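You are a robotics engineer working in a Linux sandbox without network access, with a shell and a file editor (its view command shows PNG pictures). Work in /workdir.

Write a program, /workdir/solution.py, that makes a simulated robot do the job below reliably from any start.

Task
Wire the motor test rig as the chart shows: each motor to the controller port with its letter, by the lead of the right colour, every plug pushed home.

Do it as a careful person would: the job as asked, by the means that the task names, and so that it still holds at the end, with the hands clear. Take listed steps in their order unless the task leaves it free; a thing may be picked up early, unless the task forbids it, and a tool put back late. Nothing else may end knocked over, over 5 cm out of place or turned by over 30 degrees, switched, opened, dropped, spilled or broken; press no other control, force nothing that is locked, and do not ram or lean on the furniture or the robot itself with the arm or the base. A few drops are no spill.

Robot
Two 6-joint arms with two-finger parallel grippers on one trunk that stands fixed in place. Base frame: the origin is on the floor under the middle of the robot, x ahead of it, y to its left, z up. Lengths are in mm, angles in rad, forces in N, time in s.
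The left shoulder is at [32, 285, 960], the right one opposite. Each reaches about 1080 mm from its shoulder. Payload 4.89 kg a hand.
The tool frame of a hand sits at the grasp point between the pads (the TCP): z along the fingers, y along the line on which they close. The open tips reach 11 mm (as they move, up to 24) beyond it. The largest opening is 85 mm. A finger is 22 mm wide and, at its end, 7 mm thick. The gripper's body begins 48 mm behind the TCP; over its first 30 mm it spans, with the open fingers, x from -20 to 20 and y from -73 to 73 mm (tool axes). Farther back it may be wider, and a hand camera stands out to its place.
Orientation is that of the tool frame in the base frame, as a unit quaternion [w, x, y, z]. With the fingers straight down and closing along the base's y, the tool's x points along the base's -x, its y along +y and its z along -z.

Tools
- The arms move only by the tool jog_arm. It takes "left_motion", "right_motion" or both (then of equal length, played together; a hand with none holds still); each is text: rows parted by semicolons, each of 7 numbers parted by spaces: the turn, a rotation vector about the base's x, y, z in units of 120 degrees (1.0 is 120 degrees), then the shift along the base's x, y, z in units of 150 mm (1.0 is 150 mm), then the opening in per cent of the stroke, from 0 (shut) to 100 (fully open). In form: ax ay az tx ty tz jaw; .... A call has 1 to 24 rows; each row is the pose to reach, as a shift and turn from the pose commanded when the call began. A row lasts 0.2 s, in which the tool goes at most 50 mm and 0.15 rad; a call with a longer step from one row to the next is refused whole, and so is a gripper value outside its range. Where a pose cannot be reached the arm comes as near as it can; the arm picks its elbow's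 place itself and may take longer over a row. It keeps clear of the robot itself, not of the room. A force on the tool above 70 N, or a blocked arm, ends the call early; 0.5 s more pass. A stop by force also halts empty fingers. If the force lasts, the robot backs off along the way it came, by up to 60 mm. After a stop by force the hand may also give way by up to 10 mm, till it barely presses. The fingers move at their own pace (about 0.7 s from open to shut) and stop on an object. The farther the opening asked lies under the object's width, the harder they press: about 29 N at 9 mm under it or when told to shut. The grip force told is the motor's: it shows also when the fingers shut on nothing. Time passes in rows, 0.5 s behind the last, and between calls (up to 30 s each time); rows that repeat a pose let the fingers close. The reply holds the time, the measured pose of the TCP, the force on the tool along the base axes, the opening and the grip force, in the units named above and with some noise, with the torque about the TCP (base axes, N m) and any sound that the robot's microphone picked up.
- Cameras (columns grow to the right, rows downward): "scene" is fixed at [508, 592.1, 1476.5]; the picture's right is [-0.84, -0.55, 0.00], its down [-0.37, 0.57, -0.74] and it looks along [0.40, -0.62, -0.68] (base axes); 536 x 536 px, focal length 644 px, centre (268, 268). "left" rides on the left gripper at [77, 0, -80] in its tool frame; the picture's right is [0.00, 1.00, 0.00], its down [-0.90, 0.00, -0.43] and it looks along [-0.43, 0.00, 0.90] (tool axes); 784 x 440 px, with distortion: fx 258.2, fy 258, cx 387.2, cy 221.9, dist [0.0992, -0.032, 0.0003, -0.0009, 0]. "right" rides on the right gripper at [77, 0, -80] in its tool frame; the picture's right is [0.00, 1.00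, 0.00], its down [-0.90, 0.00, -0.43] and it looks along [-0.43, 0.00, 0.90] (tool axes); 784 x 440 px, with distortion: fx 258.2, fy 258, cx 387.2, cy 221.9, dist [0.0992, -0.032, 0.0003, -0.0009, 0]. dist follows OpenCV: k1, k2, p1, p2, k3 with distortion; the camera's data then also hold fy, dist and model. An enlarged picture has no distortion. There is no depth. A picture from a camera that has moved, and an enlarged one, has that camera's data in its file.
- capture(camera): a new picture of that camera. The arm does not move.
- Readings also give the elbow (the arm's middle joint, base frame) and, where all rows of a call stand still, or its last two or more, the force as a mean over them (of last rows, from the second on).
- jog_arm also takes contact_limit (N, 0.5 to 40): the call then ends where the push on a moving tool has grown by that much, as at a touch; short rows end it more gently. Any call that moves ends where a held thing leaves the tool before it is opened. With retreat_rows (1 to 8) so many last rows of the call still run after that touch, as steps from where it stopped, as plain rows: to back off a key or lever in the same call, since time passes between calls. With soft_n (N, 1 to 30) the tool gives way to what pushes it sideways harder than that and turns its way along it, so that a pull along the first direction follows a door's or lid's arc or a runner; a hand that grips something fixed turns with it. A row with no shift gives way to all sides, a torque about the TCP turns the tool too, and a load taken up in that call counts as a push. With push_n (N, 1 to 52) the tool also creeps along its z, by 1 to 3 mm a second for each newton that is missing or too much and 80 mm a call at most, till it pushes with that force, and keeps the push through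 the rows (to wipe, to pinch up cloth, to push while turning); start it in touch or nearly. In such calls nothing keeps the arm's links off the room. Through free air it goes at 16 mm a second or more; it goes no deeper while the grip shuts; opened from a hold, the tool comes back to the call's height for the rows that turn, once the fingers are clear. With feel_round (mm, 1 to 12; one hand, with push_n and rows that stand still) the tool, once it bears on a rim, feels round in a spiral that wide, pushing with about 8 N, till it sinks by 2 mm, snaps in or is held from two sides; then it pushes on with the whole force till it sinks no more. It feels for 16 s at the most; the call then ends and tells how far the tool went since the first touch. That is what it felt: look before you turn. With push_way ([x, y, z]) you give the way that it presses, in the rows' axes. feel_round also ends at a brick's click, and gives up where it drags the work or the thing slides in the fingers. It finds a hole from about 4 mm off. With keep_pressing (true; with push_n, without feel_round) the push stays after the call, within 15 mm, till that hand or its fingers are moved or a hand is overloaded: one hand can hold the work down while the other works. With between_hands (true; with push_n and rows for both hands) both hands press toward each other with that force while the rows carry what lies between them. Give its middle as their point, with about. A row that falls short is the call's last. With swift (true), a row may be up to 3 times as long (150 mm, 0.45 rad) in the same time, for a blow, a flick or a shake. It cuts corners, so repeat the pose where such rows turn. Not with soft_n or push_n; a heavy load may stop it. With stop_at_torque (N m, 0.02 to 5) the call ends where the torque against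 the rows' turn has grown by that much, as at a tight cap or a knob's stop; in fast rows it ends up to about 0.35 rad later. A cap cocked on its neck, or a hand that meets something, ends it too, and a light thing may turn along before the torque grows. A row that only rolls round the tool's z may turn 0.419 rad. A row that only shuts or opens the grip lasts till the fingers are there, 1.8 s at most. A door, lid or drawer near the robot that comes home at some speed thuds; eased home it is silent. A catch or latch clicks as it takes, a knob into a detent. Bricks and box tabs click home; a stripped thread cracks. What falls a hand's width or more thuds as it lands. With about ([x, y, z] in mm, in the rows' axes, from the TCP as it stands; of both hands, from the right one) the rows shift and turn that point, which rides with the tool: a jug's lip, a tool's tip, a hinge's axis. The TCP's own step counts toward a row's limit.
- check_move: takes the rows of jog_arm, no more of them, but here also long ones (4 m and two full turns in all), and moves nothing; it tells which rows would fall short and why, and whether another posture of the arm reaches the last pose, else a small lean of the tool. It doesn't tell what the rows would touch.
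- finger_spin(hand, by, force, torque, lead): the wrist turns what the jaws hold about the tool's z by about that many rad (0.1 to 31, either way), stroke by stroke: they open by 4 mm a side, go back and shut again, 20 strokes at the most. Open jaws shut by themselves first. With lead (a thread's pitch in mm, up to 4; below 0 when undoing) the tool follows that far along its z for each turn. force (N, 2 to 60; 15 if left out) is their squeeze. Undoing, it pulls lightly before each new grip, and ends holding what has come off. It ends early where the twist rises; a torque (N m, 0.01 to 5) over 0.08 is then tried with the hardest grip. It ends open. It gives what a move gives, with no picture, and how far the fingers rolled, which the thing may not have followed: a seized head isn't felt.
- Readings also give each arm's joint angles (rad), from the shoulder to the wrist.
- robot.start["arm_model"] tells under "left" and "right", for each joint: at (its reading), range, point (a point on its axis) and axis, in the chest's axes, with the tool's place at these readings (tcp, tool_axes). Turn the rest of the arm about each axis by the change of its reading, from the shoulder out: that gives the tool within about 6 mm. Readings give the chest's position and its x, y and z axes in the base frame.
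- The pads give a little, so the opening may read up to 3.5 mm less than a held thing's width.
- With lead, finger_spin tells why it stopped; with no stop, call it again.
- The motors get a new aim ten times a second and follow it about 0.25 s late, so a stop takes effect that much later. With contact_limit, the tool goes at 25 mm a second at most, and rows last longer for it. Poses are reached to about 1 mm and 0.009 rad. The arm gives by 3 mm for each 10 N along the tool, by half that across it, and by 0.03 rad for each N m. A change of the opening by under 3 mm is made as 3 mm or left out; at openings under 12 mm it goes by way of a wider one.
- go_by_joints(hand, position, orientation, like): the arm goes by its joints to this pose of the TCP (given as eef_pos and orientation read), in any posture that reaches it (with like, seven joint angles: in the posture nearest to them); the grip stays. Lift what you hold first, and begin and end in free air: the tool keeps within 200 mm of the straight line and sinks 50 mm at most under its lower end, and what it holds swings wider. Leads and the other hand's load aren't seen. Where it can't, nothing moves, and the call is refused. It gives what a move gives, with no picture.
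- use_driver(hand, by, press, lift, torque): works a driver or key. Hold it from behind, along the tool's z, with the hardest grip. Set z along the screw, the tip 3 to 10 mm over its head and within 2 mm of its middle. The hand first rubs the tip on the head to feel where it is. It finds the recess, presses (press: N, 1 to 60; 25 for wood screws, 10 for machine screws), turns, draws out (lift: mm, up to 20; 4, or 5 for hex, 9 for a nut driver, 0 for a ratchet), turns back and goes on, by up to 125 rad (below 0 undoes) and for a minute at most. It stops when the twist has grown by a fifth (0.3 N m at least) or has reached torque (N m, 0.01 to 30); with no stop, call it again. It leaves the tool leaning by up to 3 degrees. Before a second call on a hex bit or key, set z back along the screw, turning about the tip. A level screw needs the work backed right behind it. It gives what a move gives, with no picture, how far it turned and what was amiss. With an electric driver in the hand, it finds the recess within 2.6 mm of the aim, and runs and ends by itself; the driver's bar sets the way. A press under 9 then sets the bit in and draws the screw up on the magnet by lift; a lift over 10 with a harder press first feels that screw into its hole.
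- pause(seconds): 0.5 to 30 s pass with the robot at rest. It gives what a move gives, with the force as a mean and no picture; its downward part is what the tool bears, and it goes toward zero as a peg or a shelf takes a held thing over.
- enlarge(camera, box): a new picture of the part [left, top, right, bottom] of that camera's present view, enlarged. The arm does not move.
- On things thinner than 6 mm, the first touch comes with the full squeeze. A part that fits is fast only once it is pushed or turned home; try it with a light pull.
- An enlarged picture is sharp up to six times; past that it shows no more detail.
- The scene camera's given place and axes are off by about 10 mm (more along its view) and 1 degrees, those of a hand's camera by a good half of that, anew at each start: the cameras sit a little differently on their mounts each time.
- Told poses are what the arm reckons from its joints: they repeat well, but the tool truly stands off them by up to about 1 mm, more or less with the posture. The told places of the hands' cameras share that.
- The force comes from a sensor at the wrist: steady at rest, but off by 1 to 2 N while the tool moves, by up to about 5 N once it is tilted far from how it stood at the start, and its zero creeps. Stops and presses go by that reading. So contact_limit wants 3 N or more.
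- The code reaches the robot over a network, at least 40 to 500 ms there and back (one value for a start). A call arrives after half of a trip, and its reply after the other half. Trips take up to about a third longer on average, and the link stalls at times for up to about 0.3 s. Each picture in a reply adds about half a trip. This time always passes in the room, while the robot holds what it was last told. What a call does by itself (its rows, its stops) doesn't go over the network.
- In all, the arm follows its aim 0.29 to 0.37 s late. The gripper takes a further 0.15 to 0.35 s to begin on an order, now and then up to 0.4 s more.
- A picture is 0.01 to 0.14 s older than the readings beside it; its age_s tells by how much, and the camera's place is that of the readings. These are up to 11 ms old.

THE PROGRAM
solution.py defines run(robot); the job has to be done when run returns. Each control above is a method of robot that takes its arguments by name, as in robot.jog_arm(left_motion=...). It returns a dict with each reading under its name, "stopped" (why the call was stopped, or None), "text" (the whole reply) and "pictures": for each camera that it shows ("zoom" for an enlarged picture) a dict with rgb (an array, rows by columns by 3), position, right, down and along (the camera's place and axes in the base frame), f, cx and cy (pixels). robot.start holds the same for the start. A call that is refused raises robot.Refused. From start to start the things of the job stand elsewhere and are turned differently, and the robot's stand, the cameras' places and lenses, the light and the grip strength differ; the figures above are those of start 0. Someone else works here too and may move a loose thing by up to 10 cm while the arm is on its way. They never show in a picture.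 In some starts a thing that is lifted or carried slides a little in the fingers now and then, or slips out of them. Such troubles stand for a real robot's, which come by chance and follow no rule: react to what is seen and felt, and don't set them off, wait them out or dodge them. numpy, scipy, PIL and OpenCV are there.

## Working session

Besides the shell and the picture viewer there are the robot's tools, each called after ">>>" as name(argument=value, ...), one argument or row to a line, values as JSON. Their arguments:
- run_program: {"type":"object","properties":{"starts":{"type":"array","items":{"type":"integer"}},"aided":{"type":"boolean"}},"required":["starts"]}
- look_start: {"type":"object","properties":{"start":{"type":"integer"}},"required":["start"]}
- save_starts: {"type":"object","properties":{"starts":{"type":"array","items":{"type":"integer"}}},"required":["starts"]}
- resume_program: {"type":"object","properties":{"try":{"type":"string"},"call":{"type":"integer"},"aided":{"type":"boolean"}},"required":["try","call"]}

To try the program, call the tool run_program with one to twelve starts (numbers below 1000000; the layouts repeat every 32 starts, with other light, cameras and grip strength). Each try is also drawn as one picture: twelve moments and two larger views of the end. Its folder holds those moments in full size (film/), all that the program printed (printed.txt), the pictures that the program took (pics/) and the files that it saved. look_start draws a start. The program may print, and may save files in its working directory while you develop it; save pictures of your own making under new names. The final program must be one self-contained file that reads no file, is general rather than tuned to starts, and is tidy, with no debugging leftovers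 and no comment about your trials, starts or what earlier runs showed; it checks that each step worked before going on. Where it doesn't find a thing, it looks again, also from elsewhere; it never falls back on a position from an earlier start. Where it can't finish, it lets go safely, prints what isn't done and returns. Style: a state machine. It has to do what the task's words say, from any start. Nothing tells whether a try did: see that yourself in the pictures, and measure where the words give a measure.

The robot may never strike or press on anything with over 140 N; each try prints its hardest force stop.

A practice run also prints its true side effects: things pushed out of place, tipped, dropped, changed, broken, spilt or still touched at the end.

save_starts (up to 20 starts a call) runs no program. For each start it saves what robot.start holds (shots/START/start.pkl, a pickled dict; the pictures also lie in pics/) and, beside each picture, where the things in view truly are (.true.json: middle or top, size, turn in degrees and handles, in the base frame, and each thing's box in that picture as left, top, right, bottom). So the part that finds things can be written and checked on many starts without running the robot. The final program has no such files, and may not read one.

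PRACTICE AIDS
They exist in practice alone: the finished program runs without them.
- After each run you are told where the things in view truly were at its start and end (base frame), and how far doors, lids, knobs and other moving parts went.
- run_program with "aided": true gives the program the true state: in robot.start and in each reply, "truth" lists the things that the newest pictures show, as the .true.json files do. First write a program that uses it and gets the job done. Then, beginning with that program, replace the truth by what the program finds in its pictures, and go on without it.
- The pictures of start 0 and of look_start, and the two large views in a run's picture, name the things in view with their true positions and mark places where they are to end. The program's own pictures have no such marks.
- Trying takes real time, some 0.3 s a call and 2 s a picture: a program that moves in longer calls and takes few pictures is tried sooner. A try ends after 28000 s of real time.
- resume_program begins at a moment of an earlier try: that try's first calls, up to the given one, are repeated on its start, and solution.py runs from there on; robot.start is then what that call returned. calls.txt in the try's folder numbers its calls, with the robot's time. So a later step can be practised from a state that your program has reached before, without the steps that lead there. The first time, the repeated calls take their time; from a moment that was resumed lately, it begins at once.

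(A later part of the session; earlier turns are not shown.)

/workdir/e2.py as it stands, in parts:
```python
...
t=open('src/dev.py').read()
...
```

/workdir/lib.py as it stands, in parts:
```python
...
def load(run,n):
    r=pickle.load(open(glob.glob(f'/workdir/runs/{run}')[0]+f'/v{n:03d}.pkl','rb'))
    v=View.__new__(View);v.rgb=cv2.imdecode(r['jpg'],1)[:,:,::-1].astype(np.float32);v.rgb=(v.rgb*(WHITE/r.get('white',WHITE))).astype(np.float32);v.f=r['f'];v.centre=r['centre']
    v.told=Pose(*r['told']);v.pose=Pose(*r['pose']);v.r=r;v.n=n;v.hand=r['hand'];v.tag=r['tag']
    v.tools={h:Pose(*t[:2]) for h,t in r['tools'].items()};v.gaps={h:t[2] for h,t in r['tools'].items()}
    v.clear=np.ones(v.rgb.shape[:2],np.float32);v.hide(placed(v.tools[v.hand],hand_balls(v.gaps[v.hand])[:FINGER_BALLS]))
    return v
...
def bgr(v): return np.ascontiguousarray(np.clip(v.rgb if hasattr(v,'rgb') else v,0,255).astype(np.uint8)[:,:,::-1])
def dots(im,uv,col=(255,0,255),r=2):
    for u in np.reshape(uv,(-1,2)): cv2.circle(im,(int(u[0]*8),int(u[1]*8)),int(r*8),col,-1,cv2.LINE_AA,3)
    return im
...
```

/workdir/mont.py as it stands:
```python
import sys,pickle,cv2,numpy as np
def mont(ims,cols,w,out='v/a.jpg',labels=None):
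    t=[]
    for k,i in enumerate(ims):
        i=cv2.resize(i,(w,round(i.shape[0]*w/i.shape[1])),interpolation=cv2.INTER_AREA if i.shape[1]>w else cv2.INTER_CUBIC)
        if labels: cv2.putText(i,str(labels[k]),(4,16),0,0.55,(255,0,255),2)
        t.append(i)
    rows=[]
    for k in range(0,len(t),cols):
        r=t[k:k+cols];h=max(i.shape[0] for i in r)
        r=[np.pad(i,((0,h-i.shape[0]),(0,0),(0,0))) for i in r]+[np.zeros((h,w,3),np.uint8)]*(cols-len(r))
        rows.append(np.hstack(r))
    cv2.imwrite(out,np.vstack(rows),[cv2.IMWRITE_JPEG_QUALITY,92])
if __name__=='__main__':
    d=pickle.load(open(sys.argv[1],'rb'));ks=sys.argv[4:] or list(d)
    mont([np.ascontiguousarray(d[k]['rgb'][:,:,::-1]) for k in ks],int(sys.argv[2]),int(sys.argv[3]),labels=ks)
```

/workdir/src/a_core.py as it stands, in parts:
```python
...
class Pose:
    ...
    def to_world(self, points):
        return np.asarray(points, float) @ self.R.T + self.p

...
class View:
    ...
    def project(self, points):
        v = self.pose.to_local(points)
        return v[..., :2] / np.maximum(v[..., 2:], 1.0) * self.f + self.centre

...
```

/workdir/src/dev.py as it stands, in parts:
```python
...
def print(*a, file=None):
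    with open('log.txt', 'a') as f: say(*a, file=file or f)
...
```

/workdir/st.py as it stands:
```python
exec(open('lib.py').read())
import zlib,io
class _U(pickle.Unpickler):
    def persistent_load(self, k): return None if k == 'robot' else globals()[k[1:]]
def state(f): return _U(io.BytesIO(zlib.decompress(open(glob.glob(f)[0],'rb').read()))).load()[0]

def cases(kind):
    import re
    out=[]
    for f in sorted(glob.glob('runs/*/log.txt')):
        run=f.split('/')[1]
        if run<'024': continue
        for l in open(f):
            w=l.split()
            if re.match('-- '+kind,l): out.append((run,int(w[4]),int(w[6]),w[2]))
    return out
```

```bash
cd /workdir && cat src/b_rig.py src/f_plug.py; cat src/probe15.py; cat k23.py
```

```text
# ---------------------------------------------------------------- the rig

BENCH_HEIGHT = 750.0  # first guess; the rig's sockets give the measured one
PORT_PITCH, MOTOR_PITCH, ROW_GAP = 36.0, 57.0, 60.0
PORT_HEIGHT, MOTOR_HEIGHT = 44.0, 68.0
# Socket mouths, ports first, from left to right. Rig frame: on the bench under the middle port, x to the motors.
SOCKETS = np.array([(0, PORT_PITCH * k, PORT_HEIGHT) for k in (2, 1, 0, -1, -2)]
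                   + [(ROW_GAP, MOTOR_PITCH * k, MOTOR_HEIGHT) for k in (2, 1, 0, -1, -2)])
RIG_CORNERS = np.array([(x, y, z) for x, z in ((-41, 0), (-41, 12), (45, 70), (100, 66), (112, 42), (112, 0))
                        for y in (-147, 147)])
# Middles and half sizes of the board, the controller, its ports and the motors.
RIG_BOXES = [((35, 0, 5), (76, 146, 5)), ((-10, 0, 17), (25, 100, 17)), ((0, 0, 22), (10, 82, 22)),
             ((72, 0, 31), (26, 138, 31)), ((60, 0, 34), (10, 124, 34))]


def find_slots(view):
    """Pixel middles of the dark, convex holes in bright patches."""
    grey = blur(view.rgb.min(2), 0.7)
    reach = int(view.f / 25) | 1
    bright = (grey > 0.58 * cv2.dilate(grey, np.ones((reach, reach), np.uint8))) & (grey > 40)
    contours, tree = cv2.findContours(bright.astype(np.uint8), cv2.RETR_CCOMP, cv2.CHAIN_APPROX_NONE)
    middles = []
    for contour, links in zip(contours, tree[0] if contours else ()):
        m = cv2.moments(contour)
        size = m["m00"] / view.f ** 2
        if links[3] >= 0 and 1e-4 < size < 8e-3 and m["m00"] > 0.88 * cv2.contourArea(cv2.convexHull(contour)):
            middles.append((m["m10"] / m["m00"], m["m01"] / m["m00"]))
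    return np.array(middles).reshape(-1, 2)


def match_slots(view, slots, rig, tolerance):
    """The sockets that have a slot within tolerance (mm) of where they should show, and those slots."""
    if not len(slots):
        return np.zeros(0, int), slots
    sockets = rig.to_world(SOCKETS)
    apart = np.linalg.norm(view.project(sockets)[:, None] - slots, axis=2) / view.scale(sockets.mean(0))
    seen = np.flatnonzero(apart.min(1) < tolerance)
    return seen, slots[apart.argmin(1)[seen]]


def pair_slots(view, rig):
    """Like match_slots, for a camera or a rig that may be off by some 30 mm."""
    slots = find_slots(view)
    expected = view.project(rig.to_world(SOCKETS))
    scale = view.scale(rig.to_world(SOCKETS.mean(0)))
    shifts = sorted((s - e for s in slots for e in expected if norm(s - e) < 34 * scale), key=norm) or [np.zeros(2)]
    shift = max(shifts, key=lambda d: len(match_slots(view, slots - d, rig, 7)[0]))
    seen, pixels = match_slots(view, slots - shift, rig, 7)
    if len(seen) < 5 or seen.min() > 4 or seen.max() < 5:
        return seen[:0], pixels[:0]
    warp = cv2.estimateAffine2D(pixels + shift, expected[seen], ransacReprojThreshold=2.5 * scale)[0]
    if warp is None:
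        return seen[:0], pixels[:0]
    seen, pixels = match_slots(view, slots @ warp[:, :2].T + warp[:, 2], rig, 3)
    return seen, np.linalg.solve(warp[:, :2], (pixels - warp[:, 2]).T).T


def rig_frame(x):
    return Pose(x[:3], turn(Z * x[3]))


def spot_rig(view):
    """The rig's frame from one picture, or None."""
    slots = find_slots(view)
    best, most = None, 6
    for bench in BENCH_HEIGHT + np.array([0, -25, 25, -50, 50]):
        points = view.on_level(slots, bench + PORT_HEIGHT)
            for steps in (2, 3, 4):
                if abs(norm(a - b) / steps - PORT_PITCH) > 2.5:
                    continue
                for first in range(5 - steps):
                    middle = a + (b - a) * (2 - first) / steps
                    x = np.r_[middle[:2], bench, azimuth(a - b) - math.pi / 2]
                    count = len(match_slots(view, slots, rig_frame(x), 7)[0])
                    if count > most:
                        best, most = x, count
    if best is None:
        return None
    seen, pixels = match_slots(view, slots, rig_frame(best), 7)
    return rig_frame(least_squares(lambda x: (view.project(rig_frame(x).to_world(SOCKETS[seen])) - pixels).ravel(),
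                                   best, loss="soft_l1").x)


def calibrate(views, rig):
    """Fit the rig's frame and how the cameras sit on their mounts to pictures (hand, view) of the slots."""
    matches = [(hand, view, *pair_slots(view, rig)) for hand, view in views]
    matches = [m for m in matches if len(m[2]) >= 5]
    if sum(m[0] == "left" for m in matches) < 3 or sum(m[0] == "right" for m in matches) < 1:
        raise Setback("too few pictures show the rig's sockets")

    def mounts(x):
        return {h: Pose(m[:3], turn(m[3:] / 300)) for h, m in zip(HANDS, x[4:].reshape(2, 6))}

    def misfit(x):
        sockets, mount, out = rig_frame(x).to_world(SOCKETS), mounts(x), []
        for hand, view, seen, pixels in matches:
            view.pose = view.told @ mount[hand]
            out.append((view.project(sockets[seen]) - pixels).ravel() * (1.0 if hand == "left" else 0.3))
        return np.concatenate(out + [0.15 * x[4:]])

    fit = least_squares(misfit, np.r_[rig.p, azimuth(rig.R[:, 0]), np.zeros(12)], loss="soft_l1", x_scale="jac")
    if np.median(np.abs(misfit(fit.x))) > 1.2:
        raise Setback("the pictures of the rig do not agree")
    return rig_frame(fit.x), mounts(fit.x)


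def socket_white(views, rig):
    """The colour in which these pictures show the white sockets."""
    rims = rig.to_world(SOCKETS[:, None] + [[0, 6, 0], [0, -6, 0]]).reshape(-1, 3)
    return np.median(np.vstack([view.sample(rims[view.shows(rims)]) for view in views]), axis=0)


def track_rig(view, rig, empty):
    """The rig's frame, brought up to date by the slots of its empty sockets, and the sockets that were seen."""
    slots, empty = find_slots(view), np.array(empty)
    if not len(slots):
        return rig, []
    sockets, yaw = rig.to_world(SOCKETS[empty]), azimuth(rig.R[:, 0])
    found = np.array([view.on_level(slots, z) for z in sockets[:, 2]])

    def pairs(x):
        apart = np.linalg.norm(found - rig_frame(x).to_world(SOCKETS[empty])[:, None], axis=2)
        seen = np.flatnonzero(apart.min(1) < 4.5)
        return seen, found[seen, apart.argmin(1)[seen]]

    def merit(x):
        moved = norm(x[:3] - rig.p) + 100 * abs(x[3] - yaw)
        return len(pairs(x)[0]) - moved / 150 - 1.1 * (moved > 12)

    guesses = [np.r_[rig.p, yaw]]
    for k, spin in itertools.product(range(len(empty)), np.arange(-30, 31, 2) * DEG):
        origins = found[k] - turn(Z * (yaw + spin)) @ SOCKETS[empty[k]]
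        guesses += [np.r_[origin, yaw + spin] for origin in origins if norm(origin - rig.p) < 140]
    best = max(guesses, key=merit)
    seen, points = pairs(best)
    if not len(seen):
        return rig, []
    flat = least_squares(lambda v: np.r_[(rig_frame([*v[:2], rig.p[2], v[2]]).to_world(SOCKETS[empty[seen]]) - points).ravel(),
                                         20 * (v[2] - best[3])], best[[0, 1, 3]], loss="soft_l1", x_scale=[1, 1, 0.01]).x
    return rig_frame([*flat[:2], rig.p[2], flat[2]]), list(empty[seen])


# ---------------------------------------------------------------- plugs

# Plug frame: in the middle of the body's front face, z along the blade, x across the broad faces' width.
PLUG_WIDE, PLUG_THIN, PLUG_BODY, BLADE = 15.0, 10.0, 17.0, 7.0
PLUG_PARTS = [(np.array([0, 0, -PLUG_BODY / 2]), np.array([PLUG_WIDE, PLUG_THIN, PLUG_BODY]) / 2),
              (np.array([0, 0, BLADE / 2]), np.array([11.8, 4.8, BLADE]) / 2),
              (np.array([0, 0, -PLUG_BODY - 12]), np.array([2.6, 2.6, 12]))]
PINCH = 4.5  # so much of the body's front end is between the right fingers
BEVEL = 0.15
PLUG_MIDDLE = PLUG_PARTS[0][0]
FLIP = Pose(np.zeros(3), turn(Z * math.pi))  # a plug looks the same from behind


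def plug_edges():
    """Points on the edges of body and blade, with each edge's direction, its two faces' normals and its part."""
    rows = []
    for part, (middle, half) in enumerate(PLUG_PARTS[:2]):
        for along in range(3):
            first, second = np.eye(3)[(along + 1) % 3], np.eye(3)[(along + 2) % 3]
            for a, b in itertools.product((first, -first), (second, -second)):
                if part == 0 or (a + b)[2] >= 0:
                    rows += [(middle + (a + b) * (half - BEVEL) + t * np.eye(3)[along], np.eye(3)[along], a, b, [part] * 3)
                             for t in np.linspace(1.2 - half[along], half[along] - 1.2, int(half[along] * 1.2) + 1)]
    points, directions, first, second, part = np.array(rows).transpose(1, 0, 2)
    return points, directions, first, second, part[:, 0]


PLUG_EDGES = plug_edges()


def finger_boxes(tool, gap):
    """Frames and half sizes of a hand's two finger ends, with a little to spare."""
    return [(tool @ Pose([0, side * (gap / 2 + 4), TIP - 24], np.eye(3)), np.array([12.2, 3.7, 25.2])) for side in (-1, 1)]


def visible_edges(view, plug, fingers=(), with_blade=False):
    """The plug's edge points in view, their outward normals in the picture, and which are on its outline."""
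    points, directions, first, second, part = PLUG_EDGES
    sight = plug.to_local(view.pose.p) - points
    sight /= np.linalg.norm(sight, axis=1, keepdims=True)
    facing = np.column_stack([np.sum(first * sight, 1), np.sum(second * sight, 1)])
    outline = facing.min(1) < 0
    shown = np.where(outline, facing.max(1) > 0, facing.min(1) > 0.15)
    start = points + (BEVEL + 0.05) * (first + second)
    for frame, half in fingers:
        enter, leave = crossing(frame.to_local(plug.to_world(start)), sight @ plug.R.T @ frame.R, half)
        shown &= (enter > leave) | (leave < 0)
    for n, (middle, half) in enumerate(PLUG_PARTS):
        enter, leave = crossing(start - middle, sight, half)
        shown &= (enter > leave) | (leave < 0) & (n < 2)
        outline &= (enter > leave) | (part == n) if with_blade else part == 0
    world = plug.to_world(points)
    shown &= view.shows(world)
    pixels = view.project(world[shown])
    along = view.project(plug.to_world(points + directions)[shown]) - pixels
    normals = along[:, ::-1] * [1, -1] / (np.linalg.norm(along, axis=1, keepdims=True) + 1e-9)
    outward = view.project(plug.to_world(points + first + second)[shown]) - pixels
    normals *= np.where(np.sum(normals * outward, 1, keepdims=True) < 0, -1, 1)
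    return world[shown], pixels, normals, outline[shown]


class Sighting:
    """A picture, prepared for finding plugs of one colour near a point."""

    def __init__(self, view, colour, near, fingers=()):
        self.view, self.scale, self.fingers = view, view.scale(near), fingers
        self.map, self.with_blade = lead_map(view.rgb, colour, self.scale), colour == "white"
        self.tones = np.sqrt(blur(view.rgb, max(0.5, 0.12 * self.scale)) / WHITE + 0.01)

    def edge_offsets(self, plug, slip, reach, fine):
        """How far (mm) the picture's edges lie from the plug's, and how clear they are."""
        world, pixels, normals, outline = visible_edges(self.view, plug, self.fingers, self.with_blade)
        if not fine:
            world, pixels, normals, outline = world[outline], pixels[outline], normals[outline], outline[outline]
        step, side = (0.125, 3) if fine else (0.5, 3)
        steps = np.arange(-round(reach / step) - side, round(reach / step) + side + 1) * step
        if not len(world):
            return world, normals, np.zeros(0), np.zeros(0)
        lines = pixels[:, None] + (slip + normals[:, None] * steps[:, None]) * self.scale

        def fall(profile):
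            count = len(steps) - 2 * side
            return sum(profile[:, side - k:][:, :count] - profile[:, side + k:][:, :count]
                       for k in range(1, side + 1)) / side

        if fine:
            contrast = np.linalg.norm(fall(sample(self.tones, lines)), axis=2)
            strength = contrast / (contrast.max(1, keepdims=True) + 0.03)
        else:
            strength = np.maximum(fall(sample(self.map, lines)), 0)
        offsets = steps[side:-side]
        strength = strength * np.exp(-0.5 * (offsets / reach) ** 2)
        best = strength.argmax(1)
        peak = np.maximum(strength - 0.7 * strength.max(1, keepdims=True), 0)
        peak *= np.abs(np.arange(len(offsets)) - best[:, None]) <= side
        return world, normals, peak @ offsets / (peak.sum(1) + 1e-9), strength.max(1)

    def fill(self, plug, slip=0.0):
        """How well the colour fills the plug's body and stops at its outline (0..1)."""
        _, pixels, normals, outline = visible_edges(self.view, plug, self.fingers, self.with_blade)
        if outline.sum() < 6:
            return 0.0
        inside, outside = (sample(self.map, pixels[outline] + self.scale * (slip + d * normals[outline]))
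                           for d in (-1.2, 1.5))
        return float(np.mean(inside) - np.mean(outside))

    def tail(self, plug, slip=0.0):
        """How well the colour shows where the cord leaves the plug (0..1)."""
        pixels = self.view.project(plug.to_world([(0, 0, -PLUG_BODY - d) for d in (4, 8, 12, 16)]))
        return float(np.mean(sample(self.map, pixels + self.scale * slip)))


# A plug's pose; by how much (mm) each picture shows it aside of that; the share of its edges found in each.
Fit = collections.namedtuple("Fit", "plug slips agreement")


def fit_plug(sightings, plug, reaches, fine, firmness=(0.02,) * 6, slips=()):
    """Move a plug pose until its edges lie on the pictures'; firmness holds it to where it began.

    Each picture may slip a little as a whole, so that a swing or a camera's error does not twist the result.
    """
    start, count = plug, len(sightings)
    slips = np.vstack([np.reshape(slips, (-1, 2)), np.zeros((count - len(slips), 2))])
    firmness = np.r_[firmness, np.full(2 * count, 0.4 if count > 1 else 1e3)]
    for reach in reaches:
        middle, rows, offsets, weights = plug.to_world(PLUG_MIDDLE), [], [], []
        for n, sighting in enumerate(sightings):
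            world, normals, offset, strength = sighting.edge_offsets(plug, slips[n], reach, fine)
            camera = sighting.view.pose
            v = camera.to_local(world)
            push = np.column_stack([normals, -np.sum(normals * v[:, :2], 1) / v[:, 2]]) @ camera.R.T
            push *= (sighting.view.f / sighting.scale / v[:, 2])[:, None]
            rows.append(np.hstack([push @ plug.R, np.cross(world - middle, push) @ plug.R / 10,
                                   np.kron(np.eye(count)[n], normals)]))
            offsets.append(offset)
            weights.append(strength ** 2)
        ends = np.cumsum([len(offset) for offset in offsets])
        rows, offsets, weights = np.vstack(rows), np.concatenate(offsets), np.concatenate(weights)
        drift = np.r_[(middle - start.to_world(PLUG_MIDDLE)) @ plug.R, 10 * turn_between(start.R, plug.R) @ plug.R,
                      slips.ravel()]
        change = np.zeros(len(drift))
        for tolerance in (reach, reach / 2, reach / 4, reach / 4):
            trust = weights / (1 + ((offsets - rows @ change) / tolerance) ** 2)
            change = np.linalg.solve(rows.T * trust @ rows + np.diag(firmness + 0.03),
                                     rows.T * trust @ offsets - firmness * drift)
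        plug = plug.turned(plug.R @ change[3:6] / 10, middle).shifted(plug.R @ change[:3])
        slips += change[6:].reshape(-1, 2)
        found = np.split(np.sqrt(weights) * (np.abs(offsets - rows @ change) < 0.3), ends[:-1])
    return Fit(plug, slips, np.array([part.sum() / max(len(part), 1) for part in found]))


def polish(sightings, fit, reaches=(1.0, 0.7, 0.7, 0.5)):
    """The best of several fits that begin a little turned about the plug's axis."""
    fits = [fit_plug(sightings, fit.plug @ Pose(np.zeros(3), turn(Z * spin * DEG)), reaches, True, slips=fit.slips)
            for spin in (0, -4, 4, -9, 9)]
    return max(fits, key=lambda fit: fit.agreement.mean())


def find_plug(sightings, expected, reach):
    """The best fit for a plug that hangs within reach (mm) of the expected one, and its score."""
    steps = np.arange(-reach, reach + 1, 3.0)
    grid = expected.to_world(PLUG_MIDDLE) + np.stack(np.meshgrid(steps, steps, steps, indexing="ij"), -1)
    solids = [blur(cv2.erode(blur(s.map, 0.7 * s.scale), disc(2.8 * s.scale)), 1.5 * s.scale) * s.view.clear
              for s in sightings]
    score = np.prod([0.05 + s.view.sample(grid, solid) * s.view.shows(grid) for s, solid in zip(sightings, solids)], 0)
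    peaks = np.argwhere((score == ndimage.maximum_filter(score, 7)) & (score > 0.25 ** len(sightings)))
    score *= 1 - 0.25 * np.linalg.norm(grid - expected.to_world(PLUG_MIDDLE), axis=-1) / reach
    window = sheet(np.zeros(2), np.array([1, 0]), np.array([0, 1]), 17, 17, 1.0).reshape(-1, 2) + 0.5
    best = (0.0, None)
    for peak in sorted(map(tuple, peaks), key=lambda p: -score[p])[:6]:
        masses = [sample(solid, s.view.project(grid[peak]) + window * s.scale) ** 2 + 1e-6
                  for s, solid in zip(sightings, solids)]
        slips = [mass @ window / mass.sum() for mass in masses]
        tilts = [np.zeros(3), *(0.5 * RING[::2] @ expected.R.T)]
        poses = [turn(tilt) @ expected.R @ turn(Z * spin) for tilt in tilts for spin in np.arange(4) * math.pi / 4]
        poses = [Pose(grid[peak] - R @ (PLUG_MIDDLE + d * Z), R) for R in poses for d in (0, 3)]

        def looks(pose, slips):
            return np.mean([0.5 * s.fill(pose, d) + 0.3 * s.tail(pose, d) for s, d in zip(sightings, slips)])

        for pose in sorted(poses, key=lambda p: -looks(p, slips))[:10]:
            fit = fit_plug(sightings, pose, (5, 3, 2, 2), False, slips=slips)
            for plug in (fit.plug, fit.plug.backed(3)):
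                fine = fit_plug(sightings, plug, (1.5, 1.0, 0.7), True, slips=fit.slips)
                merit = fine.agreement.mean() + looks(fine.plug, fine.slips) - 0.03 * max(0, np.abs(fine.slips).max() - 2)
                best = max(best, (merit, fine), key=lambda pair: pair[0])
    merit, fit = best
    if fit is not None:
        plug = fit.plug if fit.plug.R[:, 0] @ expected.R[:, 0] > 0 else fit.plug @ FLIP
        fit = polish(sightings, fit._replace(plug=plug))
    return fit, merit


def squared(plug, across):
    """A plug turned so that the faces nearest to being square to a direction are so exactly."""
    shares = across @ plug.R
    axis = np.abs(shares).argmax()
    return plug.turned(cross(plug.R[:, axis] * np.sign(shares[axis]), across), plug.to_world(PLUG_MIDDLE))


def nose_grip(slant):
    """The tool pose in the plug's frame that pinches the narrow faces' front end, from the side and a little above."""
    R = axes(math.sin(slant) * Z - math.cos(slant) * Y, Z)
    return Pose(-PINCH * Z - R @ [-11, 0, TIP - 9], R)


def plug_grip(slant, side, short=3.0):
    """The tool pose in the plug's frame: slanted from the plug's axis toward one side, the camera by the blade.

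    The fingers' foremost corners stay short of the body's front face by so many mm.
    """
    R = axes(math.cos(slant) * Z - math.sin(slant) * side, Z)
    return Pose(-short * Z - R @ [11, 0, TIP], R)

def run(robot):
    job, state = begin(robot)
    PEEK.append('draw_out')
    try: steps(job, state, 'find_rig')
    except Setback as e: say(e)
    job.hands.opening['left'] = STROKE
    job.bench_map("left", job.rig.p + [40, -300, 0], 480)
    say(''.join(l[:150].rstrip() + '\n' for l in open('log.txt') if l.startswith(('plugs', 'lay', 'gripped', 'touch'))))

exec(open('st.py').read())
import json
for d in sorted(glob.glob('runs/02[78]_*')):
    run=d.split('/')[1]; s=int(run.split('start')[1])
    L=[l.split() for l in open(d+'/log.txt') if l.startswith('-- clear_rig')]
    if not L: continue
    th=[]
    for cam in ('scene','left','right'):
        t=json.load(open(f'shots/{s}/pics/000_{cam}.true.json'));th+=t['things'] if isinstance(t,dict) else t
    top=[x['foot_top_z'] for x in th if x['name']=='motor test rig'][:1]
    for w in L[:2]:
        n=int(w[6]); job=state(f'{d}/state_{int(w[4]):03d}_clear_rig.bin'); out=[]
        for k,c in enumerate(([130,-170,0],[30,-200,0])):
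            b=BenchMap(load(run,n+k),job.rig.to_world(c),job.rig,job.room.chart)
            out.append({c:(l.pinned,round(l.score),len(l.spots)) for c in ('red','green') for l in [b.lead(c)] if l})
        print(run,top,out)
```

```bash
cd /workdir && ls runs | tail -30; ls runs/028*start0 | head -80; python3 k23.py
```

```text
028_start0
028_start10
028_start18
028_start19
028_start20
028_start27
028_start28
028_start3
028_start4
028_start5
028_start8
028_start9
029_start18
030_start3
031_start4
032_start4
033_start3
034_start18
035_start4
036_start3
037_start3
038_start9
039_start20
040_start4
041_start4
042_start0
043_start0
044_start5
045_start0
046_start5
calls.txt
film
film.png
log.txt
moves.txt
peek_040_draw_out.jpg
peek_077_draw_out.jpg
peek_173_plug_port.jpg
peek_208_fail.jpg
peek_235_fail.jpg
peek_279_fail.jpg
peek_306_fail.jpg
peek_349_fail.jpg
peek_376_fail.jpg
pics
printed.txt
solution.py
state_000_find_rig.bin
state_002_measure_rig.bin
state_018_study_chart.bin
state_020_clear_rig.bin
state_024_draw_out.bin
state_040_find_rig.bin
state_042_measure_rig.bin
state_058_clear_rig.bin
state_062_draw_out.bin
state_077_find_rig.bin
state_079_measure_rig.bin
state_095_clear_rig.bin
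state_100_choose_lead.bin
state_102_pick_cord.bin
state_109_lift_lead.bin
state_110_unhook.bin
state_114_take_first.bin
state_125_let_hang.bin
state_129_pinch_second.bin
state_139_plug_motor.bin
state_149_take_second.bin
state_161_plug_port.bin
state_173_choose_lead.bin
state_175_pick_cord.bin
state_182_lift_lead.bin
state_183_unhook.bin
state_208_recover.bin
state_209_lift_lead.bin
state_210_unhook.bin
state_235_recover.bin
state_242_choose_lead.bin
state_246_pick_cord.bin
state_253_lift_lead.bin
state_254_unhook.bin
state_279_recover.bin
state_280_lift_lead.bin
state_281_unhook.bin
state_306_recover.bin
state_312_choose_lead.bin
state_316_pick_cord.bin
state_323_lift_lead.bin
state_324_unhook.bin
state_349_recover.bin
state_350_lift_lead.bin
state_351_unhook.bin
v001.pkl
v002.pkl
v003.pkl
v004.pkl
v005.pkl
v006.pkl
v007.pkl
v008.pkl
v009.pkl
v010.pkl
v011.pkl
v012.pkl
v013.pkl
v014.pkl
v015.pkl
v016.pkl
v017.pkl
v018.pkl
027_start10 [[750.0, 816.0]] [{'green': (False, 48, 107)}, {'red': (False, 52, 149), 'green': (False, 241, 333)}]
027_start11 [[750.0, 816.0]] [{'green': (False, 43, 119)}, {'red': (False, 58, 146), 'green': (False, 246, 345)}]
027_start12 [[750.0, 816.0]] [{'red': (False, 278, 318), 'green': (False, 234, 333)}, {'red': (False, 271, 327), 'green': (False, 234, 334)}]
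027_start15 [[750.0, 818.0]] [{'red': (np.True_, 153, 188), 'green': (False, 254, 323)}, {'red': (np.True_, 112, 164), 'green': (False, 261, 342)}]
027_start15 [[750.0, 818.0]] [{'red': (False, -16, 73), 'green': (False, 222, 352)}, {'red': (False, 196, 269), 'green': (False, 217, 353)}]
027_start20 [[750.0, 816.0]] [{'green': (False, 239, 347)}, {'red': (False, 12, 113), 'green': (False, 234, 352)}]
027_start28 [[750.0, 818.0]] [{'red': (np.True_, 192, 199), 'green': (False, 29, 112)}, {'red': (np.True_, 176, 201), 'green': (False, 255, 313)}]
027_start28 [[750.0, 818.0]] [{'green': (False, 12, 98)}, {'red': (False, 265, 322), 'green': (False, 258, 294)}]
027_start3 [[750.0, 816.0]] [{'red': (False, 228, 253), 'green': (False, 163, 190)}, {'red': (False, 251, 303), 'green': (False, 156, 187)}]
027_start7 [[750.0, 817.0]] [{'green': (False, 64, 141)}, {'red': (np.False_, 261, 292), 'green': (False, 238, 340)}]
027_start7 [[750.0, 817.0]] [{'green': (False, 66, 140)}, {'red': (False, 134, 193), 'green': (False, 241, 342)}]
027_start8 [[750.0, 818.0]] [{'red': (np.True_, 55, 73), 'green': (False, 270, 330)}, {'red': (np.True_, 112, 139), 'green': (False, 249, 322)}]
027_start8 [[750.0, 818.0]] [{'green': (False, 116, 183)}, {'red': (False, 273, 340), 'green': (False, 121, 180)}]
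027_start9 [[750.0, 816.0]] [{'red': (False, 51, 128), 'green': (False, 93, 127)}, {'red': (False, 250, 309), 'green': (False, 244, 226)}]
028_start0 [[750.0, 818.0]] [{'red': (np.True_, 53, 72), 'green': (False, 250, 364)}, {'red': (np.True_, 82, 115), 'green': (False, 246, 366)}]
028_start0 [[750.0, 818.0]] [{'red': (False, 202, 185), 'green': (np.False_, 261, 328)}, {'red': (False, 191, 187), 'green': (np.False_, 247, 325)}]
028_start10 [[750.0, 816.0]] [{'green': (False, 52, 113)}, {'red': (False, 51, 145), 'green': (False, 237, 337)}]
028_start10 [[750.0, 816.0]] [{'green': (False, -10, 80)}, {'red': (False, 64, 157), 'green': (False, 218, 354)}]
028_start18 [[750.0, 816.0]] [{'green': (False, 235, 316)}, {'red': (False, 273, 330), 'green': (False, 215, 320)}]
028_start19 [[750.0, 816.0]] [{'red': (False, 82, 153), 'green': (False, 8, 71)}, {'red': (False, 239, 319), 'green': (False, 232, 317)}]
028_start19 [[750.0, 816.0]] [{'red': (False, 74, 149), 'green': (False, 20, 77)}, {'red': (False, 238, 318), 'green': (False, 122, 181)}]
028_start20 [[750.0, 816.0]] [{'green': (False, 243, 353)}, {'red': (False, 24, 115), 'green': (False, 236, 351)}]
028_start20 [[750.0, 816.0]] [{}, {'red': (False, -1, 84), 'green': (False, 6, 88)}]
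028_start27 [[750.0, 816.0]] [{'green': (False, 53, 129)}, {'green': (False, 249, 310)}]
028_start27 [[750.0, 816.0]] [{}, {}]
028_start28 [[750.0, 818.0]] [{'red': (np.True_, 195, 201), 'green': (False, 23, 110)}, {'red': (np.True_, 174, 203), 'green': (False, 256, 322)}]
028_start28 [[750.0, 818.0]] [{'red': (False, 24, 103), 'green': (False, 24, 110)}, {'red': (False, 160, 189), 'green': (False, 254, 321)}]
028_start3 [[750.0, 816.0]] [{'red': (False, 224, 250), 'green': (False, 244, 333)}, {'red': (False, 250, 300), 'green': (False, 151, 190)}]
028_start3 [[750.0, 816.0]] [{'red': (False, 265, 301), 'green': (False, 259, 314)}, {'red': (False, 257, 300), 'green': (False, 251, 312)}]
028_start4 [[750.0, 816.0]] [{'red': (False, 273, 315), 'green': (False, -4, 79)}, {'red': (False, 256, 313), 'green': (False, 254, 327)}]
028_start4 [[750.0, 816.0]] [{'red': (False, 260, 313)}, {'red': (False, 252, 317), 'green': (False, 156, 179)}]
028_start5 [[750.0, 819.0]] [{'red': (np.True_, 44, 93), 'green': (False, 265, 327)}, {'red': (np.True_, -2, 68), 'green': (False, 271, 324)}]
028_start5 [[750.0, 819.0]] [{'red': (False, 168, 188), 'green': (False, 268, 321)}, {'red': (False, 263, 355)}]
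028_start8 [[750.0, 818.0]] [{'red': (np.True_, 64, 75), 'green': (False, 261, 322)}, {'red': (np.True_, 109, 139), 'green': (False, 252, 321)}]
028_start8 [[750.0, 818.0]] [{'green': (False, 116, 179)}, {'red': (False, 193, 174), 'green': (False, 119, 170)}]
028_start9 [[750.0, 816.0]] [{'red': (False, 53, 131), 'green': (False, 93, 127)}, {'red': (False, 256, 312), 'green': (False, 241, 233)}]
028_start9 [[750.0, 816.0]] [{'red': (False, 259, 343)}, {'red': (False, 253, 337), 'green': (False, 273, 371)}]
```

View /workdir/start0/pics/000_scene.png

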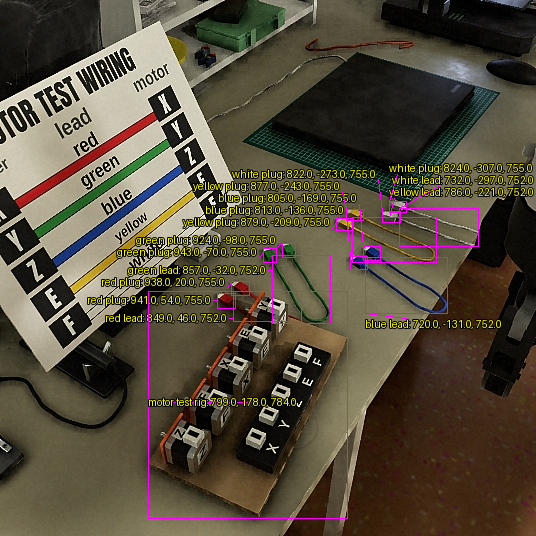

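```bash
cd /workdir && cat st.py lib.py k21.py; python3 - <<'E'
import json,glob
import numpy as np
for s in range(32):
    th={}
    for cam in ('scene','left','right'):
        try: t=json.load(open(f'shots/{s}/pics/000_{cam}.true.json'))
        except Exception as e: continue
        for x in (t['things'] if isinstance(t,dict) else t):
            th[(x['name'],tuple(x['centre']))]=x
    rig=[x for x in th.values() if x['name']=='motor test rig']
    if not rig: print(s,'no rig'); continue
    rig=rig[0]
    a=np.radians(rig['yaw']); 
    if s==0: print(rig, [x for x in th.values() if x['name'].startswith('red')])
    R=np.array([[np.cos(a),np.sin(a)],[-np.sin(a),np.cos(a)]])
    print(s,rig['centre'],rig['yaw'],rig.get('foot_top_z'),[(x['name'][4],(R@(np.array(x['centre'][:2])-rig['centre'][:2])).round().tolist()) for x in th.values() if x['name'].startswith('red')])
E
```

```text
exec(open('lib.py').read())
import zlib,io
class _U(pickle.Unpickler):
    def persistent_load(self, k): return None if k == 'robot' else globals()[k[1:]]
def state(f): return _U(io.BytesIO(zlib.decompress(open(glob.glob(f)[0],'rb').read()))).load()[0]

def cases(kind):
    import re
    out=[]
    for f in sorted(glob.glob('runs/*/log.txt')):
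        run=f.split('/')[1]
        if run<'024': continue
        for l in open(f):
            w=l.split()
            if re.match('-- '+kind,l): out.append((run,int(w[4]),int(w[6]),w[2]))
    return out
import glob,pickle,os,time
for _f in sorted(glob.glob('/workdir/src/[a-h]_*.py')):
    if os.path.basename(_f)[1]=='_': exec(compile(open(_f).read(),_f,'exec'))
from mont import mont
np.set_printoptions(precision=2,suppress=True,linewidth=200)
def load(run,n):
    r=pickle.load(open(glob.glob(f'/workdir/runs/{run}')[0]+f'/v{n:03d}.pkl','rb'))
    v=View.__new__(View);v.rgb=cv2.imdecode(r['jpg'],1)[:,:,::-1].astype(np.float32);v.rgb=(v.rgb*(WHITE/r.get('white',WHITE))).astype(np.float32);v.f=r['f'];v.centre=r['centre']
    v.told=Pose(*r['told']);v.pose=Pose(*r['pose']);v.r=r;v.n=n;v.hand=r['hand'];v.tag=r['tag']
    v.tools={h:Pose(*t[:2]) for h,t in r['tools'].items()};v.gaps={h:t[2] for h,t in r['tools'].items()}
    v.clear=np.ones(v.rgb.shape[:2],np.float32);v.hide(placed(v.tools[v.hand],hand_balls(v.gaps[v.hand])[:FINGER_BALLS]))
    return v
def loadall(run): return [load(run,int(f[-7:-4])) for f in sorted(glob.glob(f'/workdir/runs/{run}/v???.pkl'))]
def bgr(v): return np.ascontiguousarray(np.clip(v.rgb if hasattr(v,'rgb') else v,0,255).astype(np.uint8)[:,:,::-1])
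def dots(im,uv,col=(255,0,255),r=2):
    for u in np.reshape(uv,(-1,2)): cv2.circle(im,(int(u[0]*8),int(u[1]*8)),int(r*8),col,-1,cv2.LINE_AA,3)
    return im
def crop(v,plug,w=50,edges=True,extra=None):
    c=v.project(plug.to_world(PLUG_MIDDLE));s=v.scale(plug.p);k=300/(w*s)
    M=np.array([[k,0,150-k*c[0]],[0,k,150-k*c[1]]]);im=cv2.warpAffine(bgr(v),M,(300,300),flags=cv2.INTER_CUBIC)
    if edges: dots(im,visible_edges(v,plug)[1]*k+M[:,2],r=.9)
    if extra is not None: dots(im,v.project(extra)*k+M[:,2],(0,255,255),r=1.2)
    return im
exec(open('/workdir/src/dev.py').read().split('# ---- hooks')[0])
import json,glob,cv2,numpy as np,math
from mont import mont
C=dict(red=(0,0,255),green=(0,170,0),blue=(255,80,0),yellow=(0,220,255),white=(255,255,255))
ims=[]
for s in range(32):
    f=[f'shots/{s}/pics/000_scene.true.json']
    t=json.load(open(f[0]));th=t['things'] if isinstance(t,dict) else t
    for cam in ('left','right'):
        t=json.load(open(f[0].replace('scene',cam)));th+=t['things'] if isinstance(t,dict) else t
    th+=[dict(name='motor test rig',centre=[800,250],yaw=-90)]
    rig=[x for x in th if x['name']=='motor test rig'][0]
    im=np.full((480,700,3),90,np.uint8)
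    P=lambda p:(int(rig['centre'][1]+60-p[1]),int(rig['centre'][0]+280-p[0]))
    a=math.radians(rig['yaw']);u=np.array([math.cos(a),math.sin(a)]);v=np.array([-u[1],u[0]])
    cv2.polylines(im,[np.array([P(np.array(rig['centre'][:2])+i*145*u+j*75*v) for i,j in((1,1),(1,-1),(-1,-1),(-1,1))])],True,(0,0,0),2)
    for x in th:
        c=x['name'].split()[0]
        if x['name'].endswith('lead') and 'corners' in x: cv2.polylines(im,[np.array([P(p) for p in x['corners']])],False,C[c],3)
        if x['name'].endswith('plug'): cv2.circle(im,P(x['centre']),8,C[c],-1)
    ims.append(im)
mont(ims,6,330,labels=list(range(32)))
{'name': 'motor test rig', 'centre': [799.0, 178.0, 784.0], 'size': [290.0, 150.0, 66.0], 'yaw': -82.0, 'tilt': 0, 'foot_top_z': [750.0, 818.0], 'box': [581, 290, 796, 394]} [{'name': 'red lead', 'centre': [849.0, 46.0, 752.0], 'corners': [[926.0, 56.0, 755.0], [786.0, 62.0, 752.0], [786.0, 38.0, 752.0], [923.0, 22.0, 755.0]], 'top_z': 755.0, 'box': [575, 329, 593, 360]}, {'name': 'red plug', 'centre': [941.0, 54.0, 755.0], 'size': [10.0, 15.0, 25.0], 'yaw': -6.0, 'tilt': 92, 'foot_top_z': [750.0, 761.0]}, {'name': 'red plug', 'centre': [938.0, 20.0, 755.0], 'size': [10.0, 15.0, 25.0], 'yaw': -6.0, 'tilt': 90, 'foot_top_z': [750.0, 760.0]}]
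0 [799.0, 178.0, 784.0] -82.0 [750.0, 818.0] [('l', [138.0, 31.0]), ('p', [143.0, 123.0]), ('p', [176.0, 116.0])]
1 [824.0, 196.0, 784.0] -100.0 [750.0, 818.0] [('l', [164.0, 4.0]), ('p', [171.0, 97.0]), ('p', [204.0, 89.0])]
2 [706.0, 215.0, 783.0] -91.0 [750.0, 816.0] [('l', [185.0, 44.0]), ('p', [148.0, 129.0]), ('p', [181.0, 137.0])]
3 [810.0, 187.0, 783.0] -85.0 [750.0, 816.0] [('l', [182.0, 9.0]), ('p', [190.0, 101.0]), ('p', [206.0, 96.0])]
4 [791.0, 292.0, 783.0] -86.0 [750.0, 816.0] [('l', [240.0, 22.0]), ('p', [226.0, 111.0]), ('p', [260.0, 114.0])]
5 [854.0, 232.0, 784.0] -98.0 [750.0, 819.0] [('l', [73.0, 66.0]), ('p', [71.0, 158.0]), ('p', [104.0, 153.0])]
6 [811.0, 161.0, 783.0] -98.0 [750.0, 816.0] [('l', [256.0, 11.0]), ('p', [180.0, 65.0]), ('p', [198.0, 80.0])]
7 [896.0, 327.0, 784.0] -94.0 [750.0, 817.0] [('l', [175.0, -60.0]), ('p', [201.0, 29.0]), ('p', [232.0, 13.0])]
8 [715.0, 235.0, 784.0] -80.0 [750.0, 818.0] [('l', [131.0, 50.0]), ('p', [118.0, 142.0]), ('p', [152.0, 140.0])]
9 [844.0, 262.0, 783.0] -90.0 [750.0, 816.0] [('l', [240.0, -9.0]), ('p', [210.0, 80.0]), ('p', [239.0, 82.0])]
10 [786.0, 212.0, 783.0] -93.0 [750.0, 816.0] [('l', [230.0, -95.0]), ('p', [183.0, -14.0]), ('p', [214.0, -3.0])]
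11 [868.0, 272.0, 783.0] -90.0 [750.0, 816.0] [('l', [194.0, -85.0]), ('p', [229.0, 2.0]), ('p', [258.0, -18.0])]
12 [830.0, 272.0, 783.0] -102.0 [750.0, 816.0] [('l', [205.0, 64.0]), ('p', [192.0, 156.0]), ('p', [226.0, 154.0])]
13 [878.0, 337.0, 783.0] -86.0 [750.0, 816.0] [('l', [198.0, 41.0]), ('p', [199.0, 134.0]), ('p', [233.0, 128.0])]
14 [763.0, 243.0, 784.0] -78.0 [750.0, 818.0] [('l', [163.0, -4.0]), ('p', [214.0, 73.0]), ('p', [239.0, 49.0])]
15 [805.0, 152.0, 784.0] -104.0 [750.0, 818.0] [('l', [96.0, 105.0]), ('p', [104.0, 197.0]), ('p', [137.0, 189.0])]
16 [737.0, 233.0, 783.0] -90.0 [750.0, 816.0] [('l', [273.0, -101.0]), ('p', [236.0, -16.0]), ('p', [269.0, -8.0])]
17 [719.0, 218.0, 783.0] -106.0 [750.0, 816.0] [('l', [291.0, -27.0]), ('p', [222.0, 36.0]), ('p', [249.0, 57.0])]
18 [826.0, 279.0, 783.0] -100.0 [750.0, 816.0] [('l', [256.0, -71.0]), ('p', [200.0, 3.0]), ('p', [229.0, 18.0])]
19 [865.0, 257.0, 783.0] -97.0 [750.0, 816.0] [('l', [261.0, 6.0]), ('p', [206.0, 81.0]), ('p', [236.0, 95.0])]
20 [870.0, 262.0, 783.0] -80.0 [750.0, 816.0] [('l', [174.0, -118.0]), ('p', [220.0, -37.0]), ('p', [246.0, -59.0])]
21 [806.0, 359.0, 783.0] -77.0 [750.0, 816.0] [('l', [184.0, 11.0]), ('p', [202.0, 102.0]), ('p', [234.0, 90.0])]
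22 [807.0, 320.0, 783.0] -89.0 [750.0, 816.0] [('l', [273.0, -51.0]), ('p', [215.0, 22.0]), ('p', [246.0, 38.0])]
23 no rig
24 [721.0, 301.0, 783.0] -96.0 [750.0, 816.0] [('l', [205.0, -98.0]), ('p', [194.0, -6.0]), ('p', [228.0, -7.0])]
25 [823.0, 315.0, 783.0] -88.0 [750.0, 816.0] [('l', [218.0, 23.0]), ('p', [220.0, 116.0]), ('p', [253.0, 109.0])]
26 [811.0, 296.0, 783.0] -86.0 [750.0, 816.0] [('l', [229.0, -48.0]), ('p', [193.0, 38.0]), ('p', [226.0, 45.0])]
27 [817.0, 346.0, 783.0] -74.0 [750.0, 816.0] [('l', [157.0, -159.0]), ('p', [175.0, -69.0]), ('p', [206.0, -81.0])]
28 [768.0, 200.0, 784.0] -93.0 [750.0, 818.0] [('l', [155.0, 46.0]), ('p', [187.0, 133.0]), ('p', [216.0, 115.0])]
29 [851.0, 177.0, 783.0] -89.0 [750.0, 816.0] [('l', [199.0, 16.0]), ('p', [200.0, 109.0]), ('p', [234.0, 103.0])]
30 [856.0, 192.0, 783.0] -96.0 [750.0, 816.0] [('l', [188.0, -12.0]), ('p', [204.0, 80.0]), ('p', [235.0, 68.0])]
31 [811.0, 171.0, 783.0] -80.0 [750.0, 816.0] [('l', [247.0, -68.0]), ('p', [232.0, 24.0]), ('p', [265.0, 23.0])]
```

```bash
cd /workdir && cat > k25.py <<'E'
import json,glob,cv2,numpy as np,math
from mont import mont
C=dict(red=(0,0,255),green=(0,170,0),blue=(255,80,0),yellow=(0,220,255),white=(255,255,255))
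ims=[];L=[0,1,5,7,8,14,15,21,28,3,27,20]
for s in L:
    th=[]
    for cam in ('scene','left','right'):
        t=json.load(open(f'shots/{s}/pics/000_{cam}.true.json'));th+=t['things'] if isinstance(t,dict) else t
    rig=[x for x in th if x['name']=='motor test rig'][0]
    im=np.full((420,560,3),120,np.uint8)
    P=lambda p:(int(rig['centre'][1]+200-p[1]),int(rig['centre'][0]+260-p[0]))
    a=math.radians(rig['yaw']);u=np.array([math.cos(a),math.sin(a)]);v=np.array([-u[1],u[0]])
    cv2.polylines(im,[np.array([P(np.array(rig['centre'][:2])+i*145*u+j*75*v) for i,j in((1,1),(1,-1),(-1,-1),(-1,1))])],True,(0,0,0),2)
    for x in th:
        c=x['name'].split()[0]
        if x['name'].endswith('lead') and 'corners' in x: cv2.polylines(im,[np.array([P(p) for p in x['corners']])],False,C[c],3)
        if x['name'].endswith('plug'): cv2.circle(im,P(x['centre']),8,C[c],-1)
    ims.append(im)
    if s==0: print(sorted({x['name'] for x in th}))
mont(ims,4,400,labels=L)
E
python3 k25.py
```

```text
['blue lead', 'blue plug', 'green lead', 'green plug', 'motor test rig', 'red lead', 'red plug', 'white lead', 'white plug', 'yellow lead', 'yellow plug']
```

View /workdir/v/a.jpg

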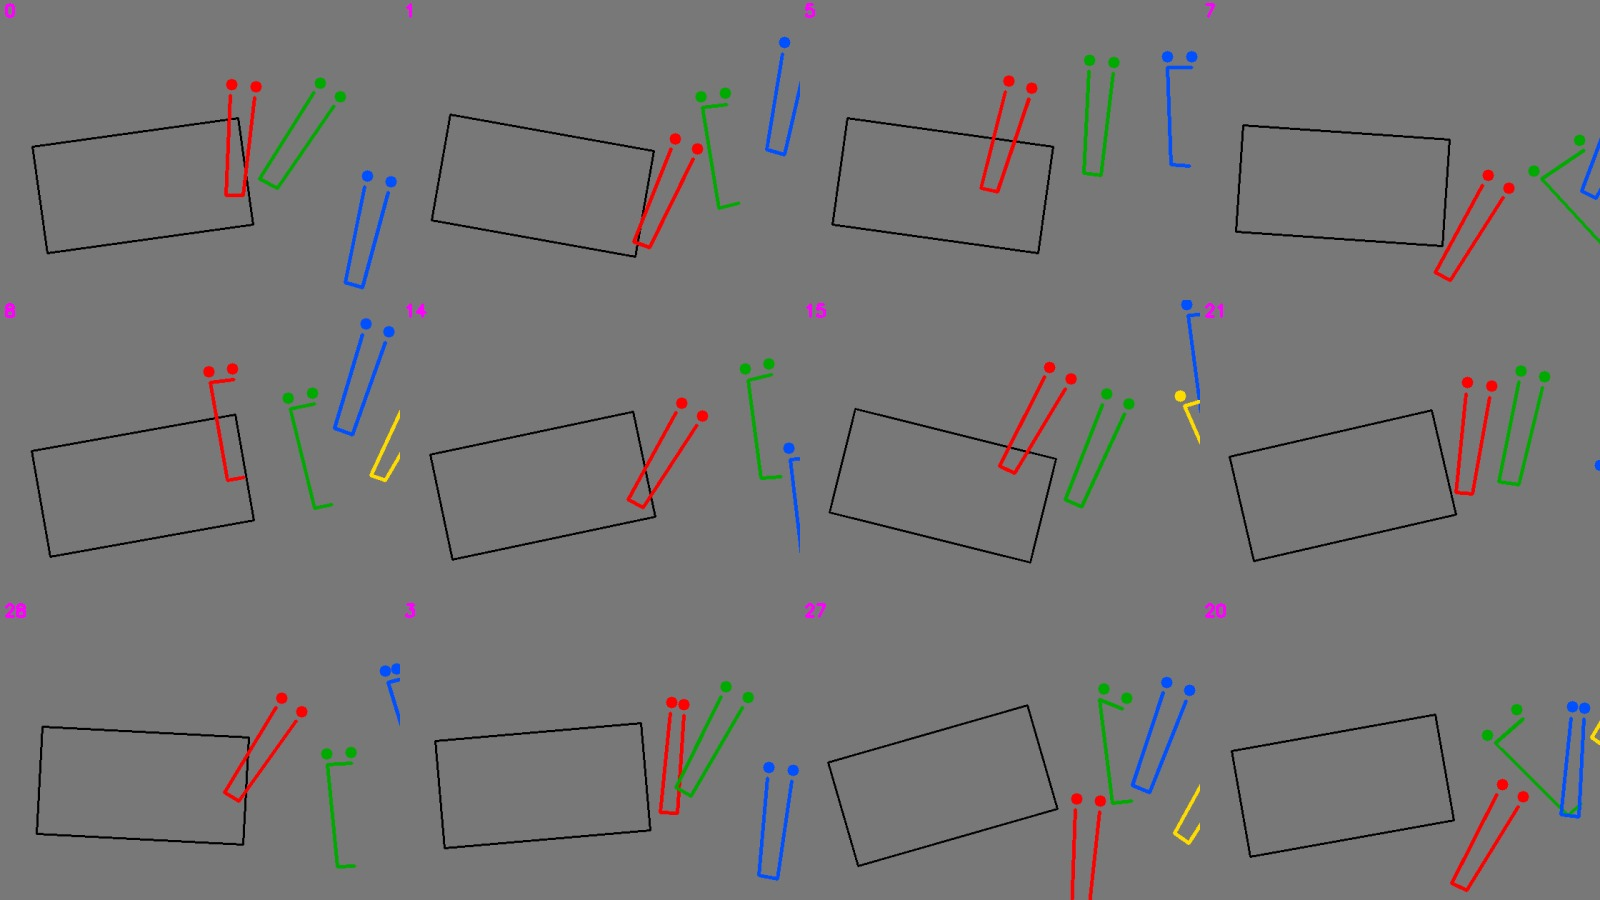

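```bash
cd /workdir && cat > k26.py <<'E'
exec(open('st.py').read())
run='028_start0'
job=state(f'runs/{run}/state_020_clear_rig.bin')
ims=[]
for n in (2,3,4,5,10,11):
    v=load(run,n)
    v.pose=v.told@job.hands.mount[v.hand]
    im=bgr(v)
    pts=[(x,y,z) for x in (46,98,102) for y in (-21,21) for z in (10,52,62)]
    dots(im,v.project(job.rig.to_world(pts)),r=1.5)
    ims.append(im)
mont(ims,2,784)
E
python3 k26.py
```

```text
(no output)
```

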